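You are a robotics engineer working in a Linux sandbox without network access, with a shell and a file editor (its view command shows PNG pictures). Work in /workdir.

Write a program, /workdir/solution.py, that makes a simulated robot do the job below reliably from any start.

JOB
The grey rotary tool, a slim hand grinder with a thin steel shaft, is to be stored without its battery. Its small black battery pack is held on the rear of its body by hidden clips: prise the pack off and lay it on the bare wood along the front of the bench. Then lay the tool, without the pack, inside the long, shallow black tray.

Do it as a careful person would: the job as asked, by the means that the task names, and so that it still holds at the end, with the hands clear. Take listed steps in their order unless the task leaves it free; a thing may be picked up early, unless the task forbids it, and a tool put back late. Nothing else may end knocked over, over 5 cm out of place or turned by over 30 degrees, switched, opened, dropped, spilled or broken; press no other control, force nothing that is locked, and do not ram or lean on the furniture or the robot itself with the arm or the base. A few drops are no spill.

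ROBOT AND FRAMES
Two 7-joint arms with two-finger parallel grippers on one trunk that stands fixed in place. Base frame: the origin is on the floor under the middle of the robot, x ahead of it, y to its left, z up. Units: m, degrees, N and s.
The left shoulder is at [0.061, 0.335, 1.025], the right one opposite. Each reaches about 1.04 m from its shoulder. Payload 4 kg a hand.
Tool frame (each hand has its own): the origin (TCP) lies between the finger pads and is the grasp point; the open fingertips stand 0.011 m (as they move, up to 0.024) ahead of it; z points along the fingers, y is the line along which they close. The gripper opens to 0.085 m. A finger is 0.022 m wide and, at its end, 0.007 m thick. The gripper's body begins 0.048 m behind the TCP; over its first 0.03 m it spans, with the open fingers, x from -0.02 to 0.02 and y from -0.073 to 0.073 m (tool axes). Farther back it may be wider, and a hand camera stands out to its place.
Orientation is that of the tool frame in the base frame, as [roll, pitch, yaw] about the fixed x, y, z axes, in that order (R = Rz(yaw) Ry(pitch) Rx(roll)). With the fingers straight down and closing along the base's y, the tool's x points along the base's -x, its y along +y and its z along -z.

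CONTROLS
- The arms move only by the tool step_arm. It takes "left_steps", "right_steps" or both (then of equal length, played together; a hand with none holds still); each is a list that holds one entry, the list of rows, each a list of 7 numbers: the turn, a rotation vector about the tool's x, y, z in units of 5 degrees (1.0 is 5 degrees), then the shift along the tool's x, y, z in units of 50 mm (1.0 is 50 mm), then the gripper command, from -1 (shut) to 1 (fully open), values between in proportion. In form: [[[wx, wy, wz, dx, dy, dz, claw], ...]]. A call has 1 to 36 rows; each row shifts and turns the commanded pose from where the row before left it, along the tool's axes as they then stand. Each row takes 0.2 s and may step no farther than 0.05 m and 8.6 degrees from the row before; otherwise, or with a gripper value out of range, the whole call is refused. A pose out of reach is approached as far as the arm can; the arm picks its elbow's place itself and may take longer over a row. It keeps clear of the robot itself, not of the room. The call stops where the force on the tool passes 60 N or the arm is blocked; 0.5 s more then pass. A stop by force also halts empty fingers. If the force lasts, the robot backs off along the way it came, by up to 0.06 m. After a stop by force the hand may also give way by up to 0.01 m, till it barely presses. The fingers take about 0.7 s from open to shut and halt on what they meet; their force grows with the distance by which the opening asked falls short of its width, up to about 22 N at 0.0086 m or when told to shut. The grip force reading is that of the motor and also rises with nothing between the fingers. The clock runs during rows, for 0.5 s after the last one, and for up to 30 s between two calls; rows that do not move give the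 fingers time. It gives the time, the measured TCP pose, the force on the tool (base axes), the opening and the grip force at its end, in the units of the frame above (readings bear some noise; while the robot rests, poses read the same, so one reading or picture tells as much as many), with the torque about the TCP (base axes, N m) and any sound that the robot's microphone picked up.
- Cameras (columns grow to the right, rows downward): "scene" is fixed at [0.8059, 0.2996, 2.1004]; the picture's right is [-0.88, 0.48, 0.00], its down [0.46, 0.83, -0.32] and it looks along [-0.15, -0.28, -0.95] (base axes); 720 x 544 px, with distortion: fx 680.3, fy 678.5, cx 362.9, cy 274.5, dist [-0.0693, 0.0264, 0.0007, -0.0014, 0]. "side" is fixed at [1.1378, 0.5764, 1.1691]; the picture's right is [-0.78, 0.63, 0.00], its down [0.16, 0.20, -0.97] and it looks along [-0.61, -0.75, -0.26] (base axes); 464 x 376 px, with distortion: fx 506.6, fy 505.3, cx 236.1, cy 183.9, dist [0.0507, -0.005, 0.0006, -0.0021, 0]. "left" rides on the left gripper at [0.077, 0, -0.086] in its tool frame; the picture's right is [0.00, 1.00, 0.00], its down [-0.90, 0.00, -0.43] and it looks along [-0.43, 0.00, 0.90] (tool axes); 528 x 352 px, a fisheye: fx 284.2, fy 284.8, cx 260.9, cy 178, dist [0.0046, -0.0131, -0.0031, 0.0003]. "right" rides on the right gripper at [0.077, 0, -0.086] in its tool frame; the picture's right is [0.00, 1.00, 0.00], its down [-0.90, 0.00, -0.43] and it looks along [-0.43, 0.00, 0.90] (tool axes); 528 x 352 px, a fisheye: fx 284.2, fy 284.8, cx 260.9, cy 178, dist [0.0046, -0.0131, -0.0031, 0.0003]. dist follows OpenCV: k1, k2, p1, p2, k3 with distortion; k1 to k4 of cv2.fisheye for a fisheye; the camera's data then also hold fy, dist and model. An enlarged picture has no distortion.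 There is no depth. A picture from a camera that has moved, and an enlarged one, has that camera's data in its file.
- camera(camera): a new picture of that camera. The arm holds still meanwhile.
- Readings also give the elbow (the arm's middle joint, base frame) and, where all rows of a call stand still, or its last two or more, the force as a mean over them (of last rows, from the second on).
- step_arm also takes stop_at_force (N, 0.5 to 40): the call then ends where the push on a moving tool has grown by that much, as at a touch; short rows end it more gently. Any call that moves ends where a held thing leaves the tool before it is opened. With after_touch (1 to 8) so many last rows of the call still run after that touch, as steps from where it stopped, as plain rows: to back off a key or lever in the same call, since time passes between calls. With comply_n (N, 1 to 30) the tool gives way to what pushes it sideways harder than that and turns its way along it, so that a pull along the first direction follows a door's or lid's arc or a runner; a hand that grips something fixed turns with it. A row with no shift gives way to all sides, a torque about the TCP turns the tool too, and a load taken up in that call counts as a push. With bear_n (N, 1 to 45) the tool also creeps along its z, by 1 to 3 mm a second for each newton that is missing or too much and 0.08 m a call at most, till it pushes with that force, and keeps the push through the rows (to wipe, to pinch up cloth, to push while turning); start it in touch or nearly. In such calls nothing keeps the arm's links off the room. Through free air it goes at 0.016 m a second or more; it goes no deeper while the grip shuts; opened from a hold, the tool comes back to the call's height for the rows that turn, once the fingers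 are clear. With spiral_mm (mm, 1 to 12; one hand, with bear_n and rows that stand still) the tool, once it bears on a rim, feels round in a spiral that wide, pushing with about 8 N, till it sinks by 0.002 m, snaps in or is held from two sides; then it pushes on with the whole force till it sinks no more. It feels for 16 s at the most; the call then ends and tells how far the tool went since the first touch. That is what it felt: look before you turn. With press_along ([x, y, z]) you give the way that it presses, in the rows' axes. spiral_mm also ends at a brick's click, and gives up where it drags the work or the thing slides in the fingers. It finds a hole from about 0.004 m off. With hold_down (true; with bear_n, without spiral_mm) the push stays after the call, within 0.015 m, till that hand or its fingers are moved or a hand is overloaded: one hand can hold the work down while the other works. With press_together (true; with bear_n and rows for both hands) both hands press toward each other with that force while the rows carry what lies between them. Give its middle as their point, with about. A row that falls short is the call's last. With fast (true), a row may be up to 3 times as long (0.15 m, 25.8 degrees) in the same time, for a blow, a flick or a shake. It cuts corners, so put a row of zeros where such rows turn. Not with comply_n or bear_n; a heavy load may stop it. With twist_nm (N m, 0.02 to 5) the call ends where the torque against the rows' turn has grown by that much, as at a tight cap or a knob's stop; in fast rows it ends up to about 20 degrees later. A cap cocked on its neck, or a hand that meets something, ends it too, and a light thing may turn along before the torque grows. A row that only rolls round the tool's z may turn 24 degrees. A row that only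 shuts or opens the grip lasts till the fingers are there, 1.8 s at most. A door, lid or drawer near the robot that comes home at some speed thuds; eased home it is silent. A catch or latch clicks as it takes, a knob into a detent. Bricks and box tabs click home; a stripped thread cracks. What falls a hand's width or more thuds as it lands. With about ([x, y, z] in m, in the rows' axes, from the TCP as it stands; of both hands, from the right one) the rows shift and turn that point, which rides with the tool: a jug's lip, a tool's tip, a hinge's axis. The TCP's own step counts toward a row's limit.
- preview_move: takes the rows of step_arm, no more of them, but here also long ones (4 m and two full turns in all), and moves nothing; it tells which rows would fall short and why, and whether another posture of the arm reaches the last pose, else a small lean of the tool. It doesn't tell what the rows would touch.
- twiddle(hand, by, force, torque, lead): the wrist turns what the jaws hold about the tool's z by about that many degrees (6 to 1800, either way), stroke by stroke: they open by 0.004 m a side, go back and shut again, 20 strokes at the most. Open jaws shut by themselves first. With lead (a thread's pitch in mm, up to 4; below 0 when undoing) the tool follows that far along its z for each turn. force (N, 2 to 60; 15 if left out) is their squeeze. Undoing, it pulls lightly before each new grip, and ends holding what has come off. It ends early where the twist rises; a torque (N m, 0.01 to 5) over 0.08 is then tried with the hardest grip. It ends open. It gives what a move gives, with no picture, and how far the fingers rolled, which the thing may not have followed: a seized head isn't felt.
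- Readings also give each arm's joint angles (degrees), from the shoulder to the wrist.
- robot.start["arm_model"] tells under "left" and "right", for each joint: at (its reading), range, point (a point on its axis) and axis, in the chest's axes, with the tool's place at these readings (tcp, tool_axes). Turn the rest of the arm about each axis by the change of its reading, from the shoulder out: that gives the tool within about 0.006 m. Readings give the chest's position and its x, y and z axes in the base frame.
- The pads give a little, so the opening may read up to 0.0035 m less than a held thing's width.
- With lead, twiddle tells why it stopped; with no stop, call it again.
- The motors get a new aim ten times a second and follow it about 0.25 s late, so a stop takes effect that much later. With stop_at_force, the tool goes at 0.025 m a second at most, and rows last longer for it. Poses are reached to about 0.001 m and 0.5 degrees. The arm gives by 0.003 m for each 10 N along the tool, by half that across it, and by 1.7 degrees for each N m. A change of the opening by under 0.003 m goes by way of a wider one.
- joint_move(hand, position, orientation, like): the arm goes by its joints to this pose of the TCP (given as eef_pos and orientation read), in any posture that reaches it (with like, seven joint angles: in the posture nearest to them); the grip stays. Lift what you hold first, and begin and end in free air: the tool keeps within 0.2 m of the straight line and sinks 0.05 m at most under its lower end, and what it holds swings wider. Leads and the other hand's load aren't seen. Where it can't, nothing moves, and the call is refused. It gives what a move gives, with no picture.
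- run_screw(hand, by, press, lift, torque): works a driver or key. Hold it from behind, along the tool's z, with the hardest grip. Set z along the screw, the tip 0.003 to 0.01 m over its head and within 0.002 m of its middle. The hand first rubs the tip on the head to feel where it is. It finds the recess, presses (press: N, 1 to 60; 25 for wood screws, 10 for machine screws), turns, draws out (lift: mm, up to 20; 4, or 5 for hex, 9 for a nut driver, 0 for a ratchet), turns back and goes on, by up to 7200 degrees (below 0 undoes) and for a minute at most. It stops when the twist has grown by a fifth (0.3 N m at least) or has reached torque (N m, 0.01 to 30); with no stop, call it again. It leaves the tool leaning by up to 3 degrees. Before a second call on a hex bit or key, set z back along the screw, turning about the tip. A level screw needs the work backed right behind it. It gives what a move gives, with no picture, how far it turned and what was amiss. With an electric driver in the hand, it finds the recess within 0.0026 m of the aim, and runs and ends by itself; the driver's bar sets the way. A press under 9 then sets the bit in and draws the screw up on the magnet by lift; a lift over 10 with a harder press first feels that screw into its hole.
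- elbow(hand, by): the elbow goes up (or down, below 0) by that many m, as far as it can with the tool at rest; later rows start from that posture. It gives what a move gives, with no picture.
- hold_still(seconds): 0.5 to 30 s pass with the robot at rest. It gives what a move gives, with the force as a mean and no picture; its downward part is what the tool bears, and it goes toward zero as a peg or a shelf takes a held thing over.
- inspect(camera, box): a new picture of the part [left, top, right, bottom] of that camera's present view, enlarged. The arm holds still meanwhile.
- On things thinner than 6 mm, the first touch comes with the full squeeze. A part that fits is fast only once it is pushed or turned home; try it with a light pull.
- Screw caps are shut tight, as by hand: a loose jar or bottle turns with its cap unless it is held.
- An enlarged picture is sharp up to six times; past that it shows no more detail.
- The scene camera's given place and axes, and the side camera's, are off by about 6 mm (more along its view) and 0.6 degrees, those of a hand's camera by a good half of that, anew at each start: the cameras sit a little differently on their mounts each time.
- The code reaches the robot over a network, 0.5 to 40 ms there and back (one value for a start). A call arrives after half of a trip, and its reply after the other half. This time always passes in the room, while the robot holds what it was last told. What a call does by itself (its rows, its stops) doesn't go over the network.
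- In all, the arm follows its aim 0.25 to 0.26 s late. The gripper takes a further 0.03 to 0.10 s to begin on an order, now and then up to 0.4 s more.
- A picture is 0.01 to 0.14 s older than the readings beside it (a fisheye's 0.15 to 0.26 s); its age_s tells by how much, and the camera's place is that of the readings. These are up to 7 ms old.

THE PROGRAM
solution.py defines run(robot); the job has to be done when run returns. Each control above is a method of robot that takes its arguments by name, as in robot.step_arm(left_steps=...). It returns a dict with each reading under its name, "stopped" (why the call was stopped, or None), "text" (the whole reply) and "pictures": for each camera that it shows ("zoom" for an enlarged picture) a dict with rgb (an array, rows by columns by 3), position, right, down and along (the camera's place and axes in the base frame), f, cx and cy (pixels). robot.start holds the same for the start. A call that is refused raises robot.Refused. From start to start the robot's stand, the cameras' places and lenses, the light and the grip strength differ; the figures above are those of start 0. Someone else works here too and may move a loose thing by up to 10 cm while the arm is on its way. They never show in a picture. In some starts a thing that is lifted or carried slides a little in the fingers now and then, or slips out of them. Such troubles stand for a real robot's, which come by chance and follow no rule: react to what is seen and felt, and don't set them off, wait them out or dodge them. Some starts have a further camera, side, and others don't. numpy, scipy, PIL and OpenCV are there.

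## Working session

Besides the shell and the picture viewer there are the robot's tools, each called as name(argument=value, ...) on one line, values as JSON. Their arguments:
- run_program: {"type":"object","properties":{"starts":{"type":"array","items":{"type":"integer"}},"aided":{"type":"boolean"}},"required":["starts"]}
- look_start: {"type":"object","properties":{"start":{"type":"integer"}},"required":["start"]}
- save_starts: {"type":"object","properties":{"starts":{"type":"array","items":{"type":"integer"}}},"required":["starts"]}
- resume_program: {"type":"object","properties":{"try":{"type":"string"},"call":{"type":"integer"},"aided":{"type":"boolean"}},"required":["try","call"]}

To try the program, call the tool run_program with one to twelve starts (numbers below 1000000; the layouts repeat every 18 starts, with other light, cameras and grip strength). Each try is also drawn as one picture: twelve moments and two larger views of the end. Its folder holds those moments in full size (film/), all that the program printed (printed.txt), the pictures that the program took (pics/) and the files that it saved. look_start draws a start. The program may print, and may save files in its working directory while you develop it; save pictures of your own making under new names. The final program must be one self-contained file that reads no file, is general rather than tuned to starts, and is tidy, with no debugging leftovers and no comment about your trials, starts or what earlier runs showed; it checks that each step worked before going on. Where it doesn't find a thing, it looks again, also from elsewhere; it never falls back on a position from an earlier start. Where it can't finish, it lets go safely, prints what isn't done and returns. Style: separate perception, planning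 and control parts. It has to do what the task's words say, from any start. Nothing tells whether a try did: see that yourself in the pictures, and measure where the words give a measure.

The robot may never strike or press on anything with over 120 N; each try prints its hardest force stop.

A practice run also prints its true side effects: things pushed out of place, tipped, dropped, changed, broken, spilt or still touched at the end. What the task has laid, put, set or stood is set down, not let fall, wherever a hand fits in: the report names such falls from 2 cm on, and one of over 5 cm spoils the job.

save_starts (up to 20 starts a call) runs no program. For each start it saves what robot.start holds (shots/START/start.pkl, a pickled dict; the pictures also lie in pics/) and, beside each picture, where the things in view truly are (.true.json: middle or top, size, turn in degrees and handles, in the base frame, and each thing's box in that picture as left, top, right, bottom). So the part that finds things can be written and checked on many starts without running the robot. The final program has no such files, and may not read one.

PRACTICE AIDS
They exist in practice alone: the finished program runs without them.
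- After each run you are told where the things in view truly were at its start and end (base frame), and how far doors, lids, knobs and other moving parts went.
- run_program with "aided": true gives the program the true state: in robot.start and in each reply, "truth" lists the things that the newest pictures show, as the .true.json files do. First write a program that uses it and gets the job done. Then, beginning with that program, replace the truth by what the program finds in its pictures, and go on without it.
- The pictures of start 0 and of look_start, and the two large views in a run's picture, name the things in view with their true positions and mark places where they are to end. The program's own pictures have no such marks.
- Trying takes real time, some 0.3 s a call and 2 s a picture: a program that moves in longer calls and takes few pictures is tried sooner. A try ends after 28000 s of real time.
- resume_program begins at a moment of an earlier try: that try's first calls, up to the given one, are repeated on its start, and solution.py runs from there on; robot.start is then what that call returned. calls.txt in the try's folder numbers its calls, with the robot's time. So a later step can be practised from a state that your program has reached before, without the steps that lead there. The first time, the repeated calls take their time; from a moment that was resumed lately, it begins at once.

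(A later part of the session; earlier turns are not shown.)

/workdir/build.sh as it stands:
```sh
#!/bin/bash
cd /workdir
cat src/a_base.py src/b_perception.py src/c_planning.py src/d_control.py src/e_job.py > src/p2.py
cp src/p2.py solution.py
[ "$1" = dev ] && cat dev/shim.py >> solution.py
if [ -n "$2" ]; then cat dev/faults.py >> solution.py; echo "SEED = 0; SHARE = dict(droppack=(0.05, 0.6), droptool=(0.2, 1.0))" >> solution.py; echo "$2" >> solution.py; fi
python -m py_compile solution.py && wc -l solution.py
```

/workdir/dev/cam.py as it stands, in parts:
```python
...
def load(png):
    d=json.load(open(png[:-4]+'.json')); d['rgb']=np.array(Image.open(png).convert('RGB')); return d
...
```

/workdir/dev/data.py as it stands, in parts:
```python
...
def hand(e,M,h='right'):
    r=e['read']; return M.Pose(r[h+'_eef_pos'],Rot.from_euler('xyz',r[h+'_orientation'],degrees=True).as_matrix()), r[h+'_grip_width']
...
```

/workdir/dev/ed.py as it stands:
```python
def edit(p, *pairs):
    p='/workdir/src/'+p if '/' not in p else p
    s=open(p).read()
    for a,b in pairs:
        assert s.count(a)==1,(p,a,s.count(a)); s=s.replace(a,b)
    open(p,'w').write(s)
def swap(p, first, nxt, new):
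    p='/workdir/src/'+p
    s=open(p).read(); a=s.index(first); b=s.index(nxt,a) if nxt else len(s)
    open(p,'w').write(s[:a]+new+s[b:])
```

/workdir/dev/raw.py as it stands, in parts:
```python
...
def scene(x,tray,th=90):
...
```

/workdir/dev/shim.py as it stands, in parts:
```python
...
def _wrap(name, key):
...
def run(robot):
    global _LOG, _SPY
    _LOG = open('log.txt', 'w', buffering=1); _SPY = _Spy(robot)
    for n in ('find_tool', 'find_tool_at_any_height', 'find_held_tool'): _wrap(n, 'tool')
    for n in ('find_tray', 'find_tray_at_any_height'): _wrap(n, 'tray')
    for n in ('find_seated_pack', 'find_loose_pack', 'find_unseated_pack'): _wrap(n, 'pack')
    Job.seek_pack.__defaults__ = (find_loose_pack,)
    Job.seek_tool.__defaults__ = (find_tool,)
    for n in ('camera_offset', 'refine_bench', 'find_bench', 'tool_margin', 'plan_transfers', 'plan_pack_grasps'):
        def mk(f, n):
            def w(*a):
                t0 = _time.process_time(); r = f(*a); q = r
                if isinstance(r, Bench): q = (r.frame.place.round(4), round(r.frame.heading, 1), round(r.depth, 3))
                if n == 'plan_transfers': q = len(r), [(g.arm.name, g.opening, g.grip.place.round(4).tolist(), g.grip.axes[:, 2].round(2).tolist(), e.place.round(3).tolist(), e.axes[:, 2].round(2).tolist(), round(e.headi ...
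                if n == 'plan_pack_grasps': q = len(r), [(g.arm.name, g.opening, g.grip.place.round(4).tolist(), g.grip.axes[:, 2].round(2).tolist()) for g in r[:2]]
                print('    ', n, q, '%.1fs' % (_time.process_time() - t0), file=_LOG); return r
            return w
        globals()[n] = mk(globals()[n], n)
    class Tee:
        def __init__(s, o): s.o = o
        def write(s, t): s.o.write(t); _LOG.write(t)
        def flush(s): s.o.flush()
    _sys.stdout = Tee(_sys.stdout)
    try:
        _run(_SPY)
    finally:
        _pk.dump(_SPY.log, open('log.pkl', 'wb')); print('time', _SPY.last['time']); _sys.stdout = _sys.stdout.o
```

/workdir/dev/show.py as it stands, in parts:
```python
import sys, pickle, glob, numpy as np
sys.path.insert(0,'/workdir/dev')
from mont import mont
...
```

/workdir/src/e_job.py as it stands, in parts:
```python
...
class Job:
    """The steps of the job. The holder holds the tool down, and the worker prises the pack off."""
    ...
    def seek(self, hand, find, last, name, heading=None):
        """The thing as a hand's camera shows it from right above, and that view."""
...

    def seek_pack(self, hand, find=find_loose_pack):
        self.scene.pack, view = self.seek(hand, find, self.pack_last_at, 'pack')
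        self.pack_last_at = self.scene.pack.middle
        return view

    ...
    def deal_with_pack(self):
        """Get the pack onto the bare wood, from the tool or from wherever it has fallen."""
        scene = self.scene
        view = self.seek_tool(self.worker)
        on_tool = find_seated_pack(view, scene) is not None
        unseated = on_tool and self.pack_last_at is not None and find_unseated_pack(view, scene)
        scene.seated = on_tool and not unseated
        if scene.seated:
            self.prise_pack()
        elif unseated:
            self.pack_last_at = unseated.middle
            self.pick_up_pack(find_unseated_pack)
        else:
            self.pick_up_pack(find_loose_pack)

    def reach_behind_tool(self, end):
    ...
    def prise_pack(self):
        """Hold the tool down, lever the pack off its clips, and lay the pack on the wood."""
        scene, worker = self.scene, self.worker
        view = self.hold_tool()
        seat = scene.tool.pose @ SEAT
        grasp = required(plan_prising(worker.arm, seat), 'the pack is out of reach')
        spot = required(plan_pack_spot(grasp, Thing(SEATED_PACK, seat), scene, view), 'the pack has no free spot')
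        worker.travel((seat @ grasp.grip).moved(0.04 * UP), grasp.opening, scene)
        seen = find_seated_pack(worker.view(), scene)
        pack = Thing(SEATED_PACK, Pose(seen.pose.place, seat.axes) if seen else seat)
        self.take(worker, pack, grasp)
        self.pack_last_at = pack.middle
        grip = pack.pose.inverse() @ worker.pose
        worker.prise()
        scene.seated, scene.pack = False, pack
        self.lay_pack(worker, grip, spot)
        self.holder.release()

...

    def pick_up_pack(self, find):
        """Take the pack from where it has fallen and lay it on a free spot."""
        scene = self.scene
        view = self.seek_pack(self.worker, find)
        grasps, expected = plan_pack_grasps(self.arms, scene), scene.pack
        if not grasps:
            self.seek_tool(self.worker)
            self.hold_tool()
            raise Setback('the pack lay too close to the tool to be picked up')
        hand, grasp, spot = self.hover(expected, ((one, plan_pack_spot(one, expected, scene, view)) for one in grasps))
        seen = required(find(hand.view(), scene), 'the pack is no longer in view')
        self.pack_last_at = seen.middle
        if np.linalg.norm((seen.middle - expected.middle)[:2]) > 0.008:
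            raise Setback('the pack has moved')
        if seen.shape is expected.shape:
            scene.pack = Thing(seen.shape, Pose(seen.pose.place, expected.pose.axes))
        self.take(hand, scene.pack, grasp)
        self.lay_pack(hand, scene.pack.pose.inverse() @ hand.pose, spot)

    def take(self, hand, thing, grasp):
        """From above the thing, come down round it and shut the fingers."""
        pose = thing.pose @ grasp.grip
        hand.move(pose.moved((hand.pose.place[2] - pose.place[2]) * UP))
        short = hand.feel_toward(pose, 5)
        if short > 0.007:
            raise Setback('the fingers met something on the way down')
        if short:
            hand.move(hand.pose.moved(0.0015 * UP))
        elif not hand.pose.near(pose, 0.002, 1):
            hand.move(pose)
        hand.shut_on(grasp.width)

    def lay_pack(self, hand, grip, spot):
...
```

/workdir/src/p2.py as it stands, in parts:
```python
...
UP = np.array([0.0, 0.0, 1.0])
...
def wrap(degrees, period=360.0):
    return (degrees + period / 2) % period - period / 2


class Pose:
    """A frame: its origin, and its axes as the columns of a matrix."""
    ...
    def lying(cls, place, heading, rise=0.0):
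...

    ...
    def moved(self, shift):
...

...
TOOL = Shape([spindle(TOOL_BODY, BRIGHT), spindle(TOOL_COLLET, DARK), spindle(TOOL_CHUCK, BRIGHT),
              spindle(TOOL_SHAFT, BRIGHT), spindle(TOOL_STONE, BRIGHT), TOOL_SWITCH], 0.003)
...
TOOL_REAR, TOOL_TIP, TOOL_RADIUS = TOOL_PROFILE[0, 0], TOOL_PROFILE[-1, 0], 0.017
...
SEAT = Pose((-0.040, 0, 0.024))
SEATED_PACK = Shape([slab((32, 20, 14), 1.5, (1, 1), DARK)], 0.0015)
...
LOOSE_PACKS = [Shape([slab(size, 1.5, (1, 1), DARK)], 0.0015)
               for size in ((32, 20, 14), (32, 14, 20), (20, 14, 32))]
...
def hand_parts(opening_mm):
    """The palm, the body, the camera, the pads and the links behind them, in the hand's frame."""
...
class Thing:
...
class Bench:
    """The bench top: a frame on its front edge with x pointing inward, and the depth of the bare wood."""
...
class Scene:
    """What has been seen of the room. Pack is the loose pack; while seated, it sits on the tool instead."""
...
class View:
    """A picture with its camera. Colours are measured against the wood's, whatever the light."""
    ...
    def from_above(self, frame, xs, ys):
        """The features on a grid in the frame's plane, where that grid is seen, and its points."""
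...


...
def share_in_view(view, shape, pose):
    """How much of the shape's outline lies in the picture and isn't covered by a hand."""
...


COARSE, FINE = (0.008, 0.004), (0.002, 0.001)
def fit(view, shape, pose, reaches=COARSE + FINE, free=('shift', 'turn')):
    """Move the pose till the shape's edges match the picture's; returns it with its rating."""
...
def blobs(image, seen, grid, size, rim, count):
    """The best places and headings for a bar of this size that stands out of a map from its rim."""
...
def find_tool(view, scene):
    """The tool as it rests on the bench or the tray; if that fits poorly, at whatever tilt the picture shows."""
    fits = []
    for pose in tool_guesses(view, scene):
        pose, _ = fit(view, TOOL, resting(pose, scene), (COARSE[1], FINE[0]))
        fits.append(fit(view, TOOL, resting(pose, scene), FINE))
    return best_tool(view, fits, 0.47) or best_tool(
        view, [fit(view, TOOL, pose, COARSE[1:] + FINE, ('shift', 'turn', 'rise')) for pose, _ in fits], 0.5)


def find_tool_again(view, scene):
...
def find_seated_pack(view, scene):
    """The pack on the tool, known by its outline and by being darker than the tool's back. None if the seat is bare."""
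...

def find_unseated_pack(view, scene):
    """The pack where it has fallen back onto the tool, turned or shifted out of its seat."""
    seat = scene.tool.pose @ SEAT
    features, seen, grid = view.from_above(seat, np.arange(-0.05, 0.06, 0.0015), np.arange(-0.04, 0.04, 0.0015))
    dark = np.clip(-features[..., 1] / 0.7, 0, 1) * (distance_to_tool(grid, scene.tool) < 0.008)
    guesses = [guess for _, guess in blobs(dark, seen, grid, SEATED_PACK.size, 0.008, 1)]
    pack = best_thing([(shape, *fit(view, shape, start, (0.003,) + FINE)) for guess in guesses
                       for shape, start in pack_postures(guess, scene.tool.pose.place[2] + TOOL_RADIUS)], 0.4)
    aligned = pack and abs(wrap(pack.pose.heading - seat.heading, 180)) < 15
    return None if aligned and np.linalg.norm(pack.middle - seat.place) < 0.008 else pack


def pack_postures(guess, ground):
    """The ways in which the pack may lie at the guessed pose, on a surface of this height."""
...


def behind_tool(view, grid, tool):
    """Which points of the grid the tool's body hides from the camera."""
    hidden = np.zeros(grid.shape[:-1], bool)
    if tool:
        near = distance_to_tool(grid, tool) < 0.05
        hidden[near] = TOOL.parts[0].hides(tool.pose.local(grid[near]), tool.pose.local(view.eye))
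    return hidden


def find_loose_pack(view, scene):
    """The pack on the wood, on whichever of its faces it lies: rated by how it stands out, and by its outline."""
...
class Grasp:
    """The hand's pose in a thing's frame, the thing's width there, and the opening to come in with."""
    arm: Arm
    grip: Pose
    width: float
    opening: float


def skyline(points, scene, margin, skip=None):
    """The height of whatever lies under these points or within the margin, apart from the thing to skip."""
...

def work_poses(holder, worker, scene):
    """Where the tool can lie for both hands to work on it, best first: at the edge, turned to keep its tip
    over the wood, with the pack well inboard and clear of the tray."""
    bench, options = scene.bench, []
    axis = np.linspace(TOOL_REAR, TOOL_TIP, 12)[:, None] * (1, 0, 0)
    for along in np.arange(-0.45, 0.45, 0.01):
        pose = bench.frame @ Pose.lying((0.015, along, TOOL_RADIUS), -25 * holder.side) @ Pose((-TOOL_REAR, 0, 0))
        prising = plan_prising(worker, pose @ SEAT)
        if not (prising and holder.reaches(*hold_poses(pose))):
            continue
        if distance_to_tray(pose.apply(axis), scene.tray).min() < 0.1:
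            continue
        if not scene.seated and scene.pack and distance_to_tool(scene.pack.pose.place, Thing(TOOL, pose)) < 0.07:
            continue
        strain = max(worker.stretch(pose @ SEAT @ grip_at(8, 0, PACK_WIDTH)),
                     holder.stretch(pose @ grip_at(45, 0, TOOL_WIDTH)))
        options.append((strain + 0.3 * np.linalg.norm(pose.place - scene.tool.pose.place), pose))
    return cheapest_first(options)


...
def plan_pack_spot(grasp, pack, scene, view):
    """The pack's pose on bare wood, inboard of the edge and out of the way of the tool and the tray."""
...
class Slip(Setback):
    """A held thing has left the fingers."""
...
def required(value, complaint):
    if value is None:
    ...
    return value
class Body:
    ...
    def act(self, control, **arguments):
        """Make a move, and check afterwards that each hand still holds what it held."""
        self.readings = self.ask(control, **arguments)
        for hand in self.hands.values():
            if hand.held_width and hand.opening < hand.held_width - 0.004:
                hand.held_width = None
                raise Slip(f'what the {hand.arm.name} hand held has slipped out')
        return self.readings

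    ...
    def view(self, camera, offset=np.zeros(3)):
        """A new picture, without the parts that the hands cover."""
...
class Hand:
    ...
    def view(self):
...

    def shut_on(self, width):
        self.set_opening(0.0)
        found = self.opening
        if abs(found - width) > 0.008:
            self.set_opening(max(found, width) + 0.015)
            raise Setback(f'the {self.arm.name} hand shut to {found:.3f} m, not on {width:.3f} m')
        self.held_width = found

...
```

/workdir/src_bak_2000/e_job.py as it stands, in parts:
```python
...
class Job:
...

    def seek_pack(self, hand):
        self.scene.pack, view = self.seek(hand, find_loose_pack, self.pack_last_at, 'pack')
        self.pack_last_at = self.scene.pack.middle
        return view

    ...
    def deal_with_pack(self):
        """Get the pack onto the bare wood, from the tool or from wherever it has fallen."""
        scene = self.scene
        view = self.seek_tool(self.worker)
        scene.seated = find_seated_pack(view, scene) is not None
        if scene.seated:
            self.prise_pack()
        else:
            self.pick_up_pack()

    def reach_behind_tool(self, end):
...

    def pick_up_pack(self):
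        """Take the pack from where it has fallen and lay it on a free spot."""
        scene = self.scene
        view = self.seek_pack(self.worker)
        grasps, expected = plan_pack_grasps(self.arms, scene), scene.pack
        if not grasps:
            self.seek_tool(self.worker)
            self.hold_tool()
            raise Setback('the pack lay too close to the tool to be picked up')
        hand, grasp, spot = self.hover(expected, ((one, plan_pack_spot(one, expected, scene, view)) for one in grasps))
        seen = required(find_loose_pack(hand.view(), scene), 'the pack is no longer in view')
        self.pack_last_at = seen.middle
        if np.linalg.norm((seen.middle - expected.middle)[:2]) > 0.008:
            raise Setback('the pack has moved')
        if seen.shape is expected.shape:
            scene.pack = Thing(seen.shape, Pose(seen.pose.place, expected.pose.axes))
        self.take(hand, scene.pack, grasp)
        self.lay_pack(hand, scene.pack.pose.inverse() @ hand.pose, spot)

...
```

```bash
cd /workdir; cat > /tmp/e2.py <<'E'
import sys; sys.path.insert(0,'/workdir/dev')
from ed import *
swap('b_perception.py','def find_unseated_pack(','def behind_tool(','')
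edit('b_perception.py',
('''    fits = []
    for contrast, guess in blobs(1 - features[..., 0], seen, grid, SEATED_PACK.size, 0.012, 3):
        for shape, start in pack_postures(guess, scene.bench.top):
            pose, rating = fit(view, shape, start, COARSE[1:])
            if rating > 0.4 and contrast > 0.3:
                pose, rating = fit(view, shape, pose, FINE)
                fits.append((shape, pose, contrast + rating * share_in_view(view, shape, pose)))
''','''    guesses, fits = blobs(1 - features[..., 0], seen, grid, SEATED_PACK.size, 0.012, 3), []
    for (contrast, guess), shape, quarter in product(guesses, LOOSE_PACKS, (0, 90)):
        start = Pose.lying((*guess.place[:2], scene.bench.top + shape.size[2] / 2), guess.heading + quarter)
        pose, rating = fit(view, shape, start, COARSE[1:])
        if rating > 0.4 and contrast > 0.3:
            pose, rating = fit(view, shape, pose, FINE)
            fits.append((shape, pose, contrast + rating * share_in_view(view, shape, pose)))
'''))
edit('c_planning.py',
('''    """The hand's pose in a thing's frame, the thing's width there, and the opening to come in with."""
    arm: Arm
    grip: Pose
    width: float
    opening: float
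''','''    """The hand's pose in a thing's frame, the thing's width there, and the opening to come in with.
    Leeway is how far the width found by the fingers may differ."""
    arm: Arm
    grip: Pose
    width: float
    opening: float
    leeway: float = 0.008
'''),
('''def work_poses(''','''def for_any_heading(grasp):
    """The grasp made wide enough for a pack that has fallen back onto the tool and may have turned."""
    narrowest, widest = SEATED_PACK.size.min(), np.hypot(*SEATED_PACK.size[:2])
    return Grasp(grasp.arm, grasp.grip, (narrowest + widest) / 2, widest + 0.02, (widest - narrowest) / 2 + 0.002)


def work_poses('''))
edit('d_control.py',
('''                hand.held_width = None
                raise Slip(f'what the {hand.arm.name} hand held has slipped out')''','''                hand.held_width = hand.opening if hand.opening > 0.008 else None
                raise Slip(f'what the {hand.arm.name} hand held has slipped')'''),
('''    def shut_on(self, width):''','''    def shut_on(self, width, leeway=Grasp.leeway):'''),
("if abs(found - width) > 0.008:","if abs(found - width) > leeway:"))
edit('e_job.py',
('''    def seek_pack(self, hand, find=find_loose_pack):
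        self.scene.pack, view = self.seek(hand, find, self.pack_last_at, 'pack')
''','''    def seek_pack(self, hand):
        self.scene.pack, view = self.seek(hand, find_loose_pack, self.pack_last_at, 'pack')
'''),
('''        on_tool = find_seated_pack(view, scene) is not None
        unseated = on_tool and self.pack_last_at is not None and find_unseated_pack(view, scene)
        scene.seated = on_tool and not unseated
        if scene.seated:
            self.prise_pack()
        elif unseated:
            self.pack_last_at = unseated.middle
            self.pick_up_pack(find_unseated_pack)
        else:
            self.pick_up_pack(find_loose_pack)
''','''        scene.seated = find_seated_pack(view, scene) is not None
        if scene.seated:
            self.prise_pack()
        else:
            self.pick_up_pack()
'''),
('''    def pick_up_pack(self, find):''','''    def pick_up_pack(self):'''),
('''        view = self.seek_pack(self.worker, find)
''','''        view = self.seek_pack(self.worker)
'''),
("seen = required(find(hand.view(), scene), 'the pack is no longer in view')","seen = required(find_loose_pack(hand.view(), scene), 'the pack is no longer in view')"),
('''        spot = required(plan_pack_spot(grasp, Thing(SEATED_PACK''','''        if self.pack_last_at is not None:
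            grasp = for_any_heading(grasp)
        spot = required(plan_pack_spot(grasp, Thing(SEATED_PACK'''),
("        hand.shut_on(grasp.width)\n","        hand.shut_on(grasp.width, grasp.leeway)\n"))
edit('/workdir/dev/shim.py',("for n in ('find_seated_pack', 'find_loose_pack', 'find_unseated_pack'): _wrap(n, 'pack')\n    Job.seek_pack.__defaults__ = (find_loose_pack,)","for n in ('find_seated_pack', 'find_loose_pack'): _wrap(n, 'pack')"))
E
python /tmp/e2.py && ./build.sh && python dev/lint.py
cat > dev/seatstat.py <<'E'
import sys, pickle, glob, numpy as np, re
sys.path.insert(0,'/workdir/src')
from p2 import *
rows=[]
def score(view, scene):
    def light(height, xs):
        frame = scene.tool.pose.moved(height * UP)
        return view.from_above(frame, np.array(xs), np.linspace(-0.005, 0.005, 5))[0][..., 1]
    seat = scene.tool.pose @ SEAT
    pose, rating = fit(view, SEATED_PACK, seat, (0.003, 0.0015))
    on_seat = light(SEAT.place[2], SEAT.place[0] + np.linspace(-0.018, 0.018, 25))
    beside = light(TOOL_RADIUS, [*np.linspace(-0.076, -0.066, 6), *np.linspace(-0.012, 0.018, 12)])
    return np.percentile(beside, 25) - np.percentile(on_seat, 10), rating
for r in sorted(glob.glob('runs/0[12]*/log.pkl')):
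    if not glob.glob(r[:-3]+'txt'): continue
    try: L=pickle.load(open(r,'rb'))
    except Exception as e: continue
    cal=[e['cam'] for e in L if 'calibrate' in e.get('tag','')]
    txt=re.findall(r'camera_offset (\[[^\]]*\]|None)',open(r[:-3]+'txt').read())
    off={c:np.array([float(x) for x in t[1:-1].split()]) for c,t in zip(cal,txt) if t!='None'}
    for k,e in enumerate(L):
        if 'read' not in e or not e.get('truth') or e['cam'] not in off or 'look_at' not in e['tag'] or 'calib' in e['tag']: continue
        T={t['name']:t for t in e['truth']}
        t,p=T.get('rotary tool'),T.get('rotary tool battery pack')
        if not t: continue
        h=e['cam']; rd=e['read']
        hands=[(hand_parts(round(1000*rd[q+'_grip_width'])),Pose(rd[q+'_eef_pos'],Rotation.from_euler('xyz',rd[q+'_orientation'],degrees=True).as_matrix())) for q in('left','right')]
        hp=hands[h=='right'][1]
        if np.linalg.norm((hp.place-t['centre'])[:2])>0.09 or t['centre'][2]>0.879 or t['tilt']>5: continue
        v=View(e['pic'],hp.axes@off[h],hands)
        tool=Pose.lying(t['centre'],t['yaw']+180)@Pose((-0.004,0,0))
        sc=Scene(Bench(Pose((0.68,0,0.86)),0.24),None,Thing(TOOL,tool))
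        on=bool(p and p['centre'][2]>0.895)
        rows.append((on,abs(wrap(p['yaw']-t['yaw'],180))>10 if on else False,*score(v,sc),r[5:-8],k))
for name,f in (('seated',lambda x:x[0] and not x[1]),('turned',lambda x:x[1]),('bare',lambda x:not x[0])):
    R=[x for x in rows if f(x)]; a=np.array([x[2:4] for x in R])
    print(name,len(R),'dark',np.percentile(a[:,0],[0,5,50,95,100]).round(2),'rating',np.percentile(a[:,1],[0,5,50,95,100]).round(2))
    R.sort(key=lambda x:x[2]); print([(round(x[2],2),round(x[3],2),x[4],x[5]) for x in (R[:5] if name!='bare' else R[-5:])])
E
OMP_NUM_THREADS=1 python dev/seatstat.py
```

```text
1578 solution.py
once: ['__matmul__', 'run']
undefined: {'setback', 'refusal'}
seated 144 dark [0.03 0.61 0.92 1.11 1.22] rating [0.   0.57 0.68 0.77 0.83]
[(np.float32(0.03), np.float64(0.0), '016_start18', 7), (np.float32(0.45), np.float64(0.65), '021_start32', 6), (np.float32(0.52), np.float64(0.0), '016_start16', 9), (np.float32(0.57), np.float64(0.57), '012_start1', 6), (np.float32(0.58), np.float64(0.62), '015_start2', 6)]
turned 92 dark [0.86 0.94 1.17 1.31 1.34] rating [0.23 0.27 0.4  0.5  0.54]
[(np.float32(0.86), np.float64(0.31), '022_start42', 116), (np.float32(0.86), np.float64(0.37), '022_start40', 96), (np.float32(0.89), np.float64(0.28), '022_start40', 56), (np.float32(0.91), np.float64(0.51), '022_start40', 21), (np.float32(0.93), np.float64(0.33), '022_start40', 91)]
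bare 144 dark [-0.73 -0.08  0.03  0.18  0.65] rating [0.   0.19 0.26 0.31 0.47]
[(np.float32(0.19), np.float64(0.26), '022_start41', 15), (np.float32(0.19), np.float64(0.42), '016_start16', 21), (np.float32(0.24), np.float64(0.24), '012_start0', 18), (np.float32(0.26), np.float64(0.23), '021_start35', 81), (np.float32(0.65), np.float64(0.0), '015_start12', 14)]
```

```bash
cd /workdir; ./build.sh dev "FAULTS = dict(droppack=1, droptool=2); SHARE['droptool']=(0.05,0.8); SHARE['droppack']=(0.0,0.7)"
```

```text
1697 solution.py
```

run_program(starts=[37,39,40,42,43,44], aided=true)

```text
start 37: the program ran to its end; ended at 176 s after 124 calls; force stops 0; side effects: none; picture: runs/023_start37/film.png
truly, at the start (base frame, m): rotary tool middle [0.736, -0.15, 0.877], turned 180.0 degrees; bench front strip top [0.805, 0.45, 0.86], turned -90.0 degrees; black tool tray top [0.8, 0.15, 0.863], turned -90.0 degrees; rotary tool battery pack middle [0.692, -0.15, 0.901], turned 180.0 degrees
truly, at the end (base frame, m): rotary tool middle [0.795, 0.195, 0.881], turned 90.0 degrees; bench front strip top [0.805, 0.45, 0.86], turned -90.0 degrees; black tool tray top [0.8, 0.15, 0.863], turned -90.0 degrees
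truly, parts that move: rotary tool switch slides from 0 (shut) to 12 (open) mm: 0 at the start, 0 to 0 on the way, 0 at the end; rotary tool spindle turns from 0 (shut) to 360 (open) degrees: 0 at the start, 0 to 6.4 on the way, 6.2 at the end; top tool chest drawer slides from 0 (shut) to 375 (open) mm: 0 at the start, 0 to 0 on the way, 0 at the end; spare pot's shaft turns from 0 (shut) to 300 (open) degrees: 0 at the start, 0 to 0 on the way, 0 at the end; soldering station switch turns from -20 (shut) to 20 (open) degrees: -20 at the start, -20 to -20 on the way, -20 at the end; heat dial turns from 0 (shut) to 180 (open) degrees: 0 at the start, 0 to 0 on the way, 0 at the end; second tool chest drawer slides from 0 (shut) to 375 (open) mm: 0 at the start, 0 to 0 on the way, 0 at the end; third tool chest drawer slides from 0 (shut) to 375 (open) mm: 0 at the start, 0 to 0 on the way, 0 at the end
FAULT droppack 0.63
Setback: injected slip.
FAULT droptool 0.66
Setback: injected slip.
FAULT droptool 0.67
Setback: injected slip.
Done: the pack lies on the wood and the tool in the tray.
time 176.0

start 39: the program ran to its end; ended at 216 s after 139 calls; force stops 0; side effects: none; picture: runs/023_start39/film.png
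truly, at the start (base frame, m): rotary tool middle [0.736, -0.2, 0.877], turned 180.0 degrees; bench front strip top [0.805, 0.4, 0.86], turned -90.0 degrees; black tool tray top [0.8, 0.1, 0.863], turned -90.0 degrees; rotary tool battery pack middle [0.692, -0.2, 0.901], turned 180.0 degrees; rotary tool switch middle [0.763, -0.2, 0.897], slid to 0.0 (shut 0.0, open 0.012)
truly, at the end (base frame, m): rotary tool middle [0.796, 0.059, 0.881], turned -90.0 degrees; bench front strip top [0.805, 0.4, 0.86], turned -90.0 degrees; black tool tray top [0.8, 0.1, 0.863], turned -90.0 degrees
truly, parts that move: rotary tool switch slides from 0 (shut) to 12 (open) mm: 0 at the start, 0 to 0.1 on the way, 0 at the end; rotary tool spindle turns from 0 (shut) to 360 (open) degrees: 0 at the start, 0 to 0 on the way, 0 at the end; top tool chest drawer slides from 0 (shut) to 375 (open) mm: 0 at the start, 0 to 0 on the way, 0 at the end; spare pot's shaft turns from 0 (shut) to 300 (open) degrees: 0 at the start, 0 to 0 on the way, 0 at the end; soldering station switch turns from -20 (shut) to 20 (open) degrees: -20 at the start, -20 to -20 on the way, -20 at the end; heat dial turns from 0 (shut) to 180 (open) degrees: 0 at the start, 0 to 0 on the way, 0 at the end; second tool chest drawer slides from 0 (shut) to 375 (open) mm: 0 at the start, 0 to 0 on the way, 0 at the end; third tool chest drawer slides from 0 (shut) to 375 (open) mm: 0 at the start, 0 to 0 on the way, 0 at the end
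FAULT droppack 0.54
Setback: injected slip.
FAULT droptool 0.23
Setback: injected slip.
FAULT droptool 0.5
Setback: injected slip.
Done: the pack lies on the wood and the tool in the tray.
time 216.0

start 40: the program ran to its end; ended at 179 s after 123 calls; force stops 0; side effects: none; picture: runs/023_start40/film.png
truly, at the start (base frame, m): rotary tool middle [0.736, -0.15, 0.877], turned 180.0 degrees; bench front strip top [0.805, 0.45, 0.86], turned -90.0 degrees; black tool tray top [0.8, 0.15, 0.863], turned -90.0 degrees; rotary tool battery pack middle [0.692, -0.15, 0.901], turned 180.0 degrees; rotary tool switch middle [0.763, -0.15, 0.897], slid to 0.0 (shut 0.0, open 0.012)
truly, at the end (base frame, m): rotary tool middle [0.799, 0.198, 0.881], turned 90.0 degrees; bench front strip top [0.805, 0.45, 0.86], turned -90.0 degrees; black tool tray top [0.8, 0.15, 0.863], turned -90.0 degrees
truly, parts that move: rotary tool switch slides from 0 (shut) to 12 (open) mm: 0 at the start, 0 to 0 on the way, 0 at the end; rotary tool spindle turns from 0 (shut) to 360 (open) degrees: 0 at the start, 0 to 0 on the way, 0 at the end; top tool chest drawer slides from 0 (shut) to 375 (open) mm: 0 at the start, 0 to 0 on the way, 0 at the end; spare pot's shaft turns from 0 (shut) to 300 (open) degrees: 0 at the start, 0 to 0 on the way, 0 at the end; soldering station switch turns from -20 (shut) to 20 (open) degrees: -20 at the start, -20 to -20 on the way, -20 at the end; heat dial turns from 0 (shut) to 180 (open) degrees: 0 at the start, 0 to 0 on the way, 0 at the end; second tool chest drawer slides from 0 (shut) to 375 (open) mm: 0 at the start, 0 to 0 on the way, 0 at the end; third tool chest drawer slides from 0 (shut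) to 375 (open) mm: 0 at the start, 0 to 0 on the way, 0 at the end
FAULT droppack 0.01
Setback: injected slip.
Setback: what the left hand held has slipped.
FAULT droptool 0.68
Setback: injected slip.
Done: the pack lies on the wood and the tool in the tray.
time 178.9

start 42: the program ran to its end; ended at 308 s after 210 calls; force stops 0; side effects: none; picture: runs/023_start42/film.png
truly, at the start (base frame, m): rotary tool middle [0.736, -0.2, 0.877], turned 180.0 degrees; bench front strip top [0.805, 0.4, 0.86], turned -90.0 degrees; black tool tray top [0.8, 0.1, 0.863], turned -90.0 degrees; rotary tool battery pack middle [0.692, -0.2, 0.901], turned 180.0 degrees; rotary tool switch middle [0.763, -0.2, 0.897], slid to 0.0 (shut 0.0, open 0.012)
truly, at the end (base frame, m): rotary tool middle [0.805, 0.146, 0.881], turned 85.0 degrees; bench front strip top [0.805, 0.4, 0.86], turned -90.0 degrees; black tool tray top [0.8, 0.1, 0.863], turned -90.0 degrees; rotary tool battery pack middle [0.739, -0.42, 0.87], turned 154.0 degrees
truly, parts that move: rotary tool switch slides from 0 (shut) to 12 (open) mm: 0 at the start, 0 to 0 on the way, 0 at the end; rotary tool spindle turns from 0 (shut) to 360 (open) degrees: 0 at the start, 0 to 3.1 on the way, 2.2 at the end; top tool chest drawer slides from 0 (shut) to 375 (open) mm: 0 at the start, 0 to 0 on the way, 0 at the end; heat dial turns from 0 (shut) to 180 (open) degrees: 0 at the start, 0 to 0 on the way, 0 at the end; spare pot's shaft turns from 0 (shut) to 300 (open) degrees: 0 at the start, 0 to 0 on the way, 0 at the end; soldering station switch turns from -20 (shut) to 20 (open) degrees: -20 at the start, -20 to -20 on the way, -20 at the end; second tool chest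 drawer slides from 0 (shut) to 375 (open) mm: 0 at the start, 0 to 0 on the way, 0 at the end; third tool chest drawer slides from 0 (shut) to 375 (open) mm: 0 at the start, 0 to 0 on the way, 0 at the end
FAULT droppack 0.08
Setback: injected slip.
Setback: the pack lay too close to the tool to be picked up.
Setback: the pack lay too close to the tool to be picked up.
Setback: the tool has moved.
FAULT droptool 0.45
Setback: injected slip.
FAULT droptool 0.43
Setback: injected slip.
Done: the pack lies on the wood and the tool in the tray.
time 308.4

start 43: the program ran to its end; ended at 182 s after 129 calls; force stops 0; side effects: none; picture: runs/023_start43/film.png
truly, at the start (base frame, m): rotary tool middle [0.736, -0.15, 0.877], turned 180.0 degrees; bench front strip top [0.805, 0.45, 0.86], turned -90.0 degrees; black tool tray top [0.8, 0.15, 0.863], turned -90.0 degrees
truly, at the end (base frame, m): rotary tool middle [0.799, 0.193, 0.881], turned 90.0 degrees; bench front strip top [0.805, 0.45, 0.86], turned -90.0 degrees; black tool tray top [0.8, 0.15, 0.863], turned -90.0 degrees
truly, parts that move: rotary tool switch slides from 0 (shut) to 12 (open) mm: 0 at the start, 0 to 0.1 on the way, 0 at the end; rotary tool spindle turns from 0 (shut) to 360 (open) degrees: 0 at the start, 0 to 0 on the way, 0 at the end; spare pot's shaft turns from 0 (shut) to 300 (open) degrees: 0 at the start, 0 to 0 on the way, 0 at the end; top tool chest drawer slides from 0 (shut) to 375 (open) mm: 0 at the start, 0 to 0 on the way, 0 at the end; heat dial turns from 0 (shut) to 180 (open) degrees: 0 at the start, 0 to 0 on the way, 0 at the end; soldering station switch turns from -20 (shut) to 20 (open) degrees: -20 at the start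, -20 to -20 on the way, -20 at the end; second tool chest drawer slides from 0 (shut) to 375 (open) mm: 0 at the start, 0 to 0 on the way, 0 at the end; glue pot switch turns from -20 (shut) to 20 (open) degrees: -20 at the start, -20 to -20 on the way, -20 at the end
FAULT droppack 0.36
Setback: injected slip.
FAULT droptool 0.08
Setback: injected slip.
FAULT droptool 0.28
Setback: injected slip.
Done: the pack lies on the wood and the tool in the tray.
time 181.7

start 44: the program ran to its end; ended at 173 s after 125 calls; force stops 0; side effects: none; picture: runs/023_start44/film.png
truly, at the start (base frame, m): rotary tool middle [0.686, -0.15, 0.877], turned 180.0 degrees; bench front strip top [0.755, 0.45, 0.86], turned -90.0 degrees; black tool tray top [0.75, 0.15, 0.863], turned -90.0 degrees; rotary tool battery pack middle [0.642, -0.15, 0.901], turned 180.0 degrees; black tool tray middle [0.75, 0.15, 0.869], turned -90.0 degrees; rotary tool switch middle [0.713, -0.15, 0.897], slid to 0.0 (shut 0.0, open 0.012)
truly, at the end (base frame, m): rotary tool middle [0.75, 0.195, 0.881], turned 90.0 degrees; bench front strip top [0.755, 0.45, 0.86], turned -90.0 degrees; black tool tray top [0.75, 0.15, 0.863], turned -90.0 degrees
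truly, parts that move: rotary tool switch slides from 0 (shut) to 12 (open) mm: 0 at the start, 0 to 0 on the way, 0 at the end; rotary tool spindle turns from 0 (shut) to 360 (open) degrees: 0 at the start, 0 to 0 on the way, -0 at the end; top tool chest drawer slides from 0 (shut) to 375 (open) mm: 0 at the start, 0 to 0 on the way, 0 at the end; soldering station switch turns from -20 (shut) to 20 (open) degrees: -20 at the start, -20 to -20 on the way, -20 at the end; heat dial turns from 0 (shut) to 180 (open) degrees: 0 at the start, 0 to 0 on the way, 0 at the end; spare pot's shaft turns from 0 (shut) to 300 (open) degrees: 0 at the start, 0 to 0 on the way, 0 at the end; second tool chest drawer slides from 0 (shut) to 375 (open) mm: 0 at the start, 0 to 0 on the way, 0 at the end; third tool chest drawer slides from 0 (shut) to 375 (open) mm: 0 at the start, 0 to 0 on the way, 0 at the end
FAULT droppack 0.52
Setback: injected slip.
FAULT droptool 0.44
Setback: injected slip.
FAULT droptool 0.67
Setback: injected slip.
Done: the pack lies on the wood and the tool in the tray.
time 173.3
```

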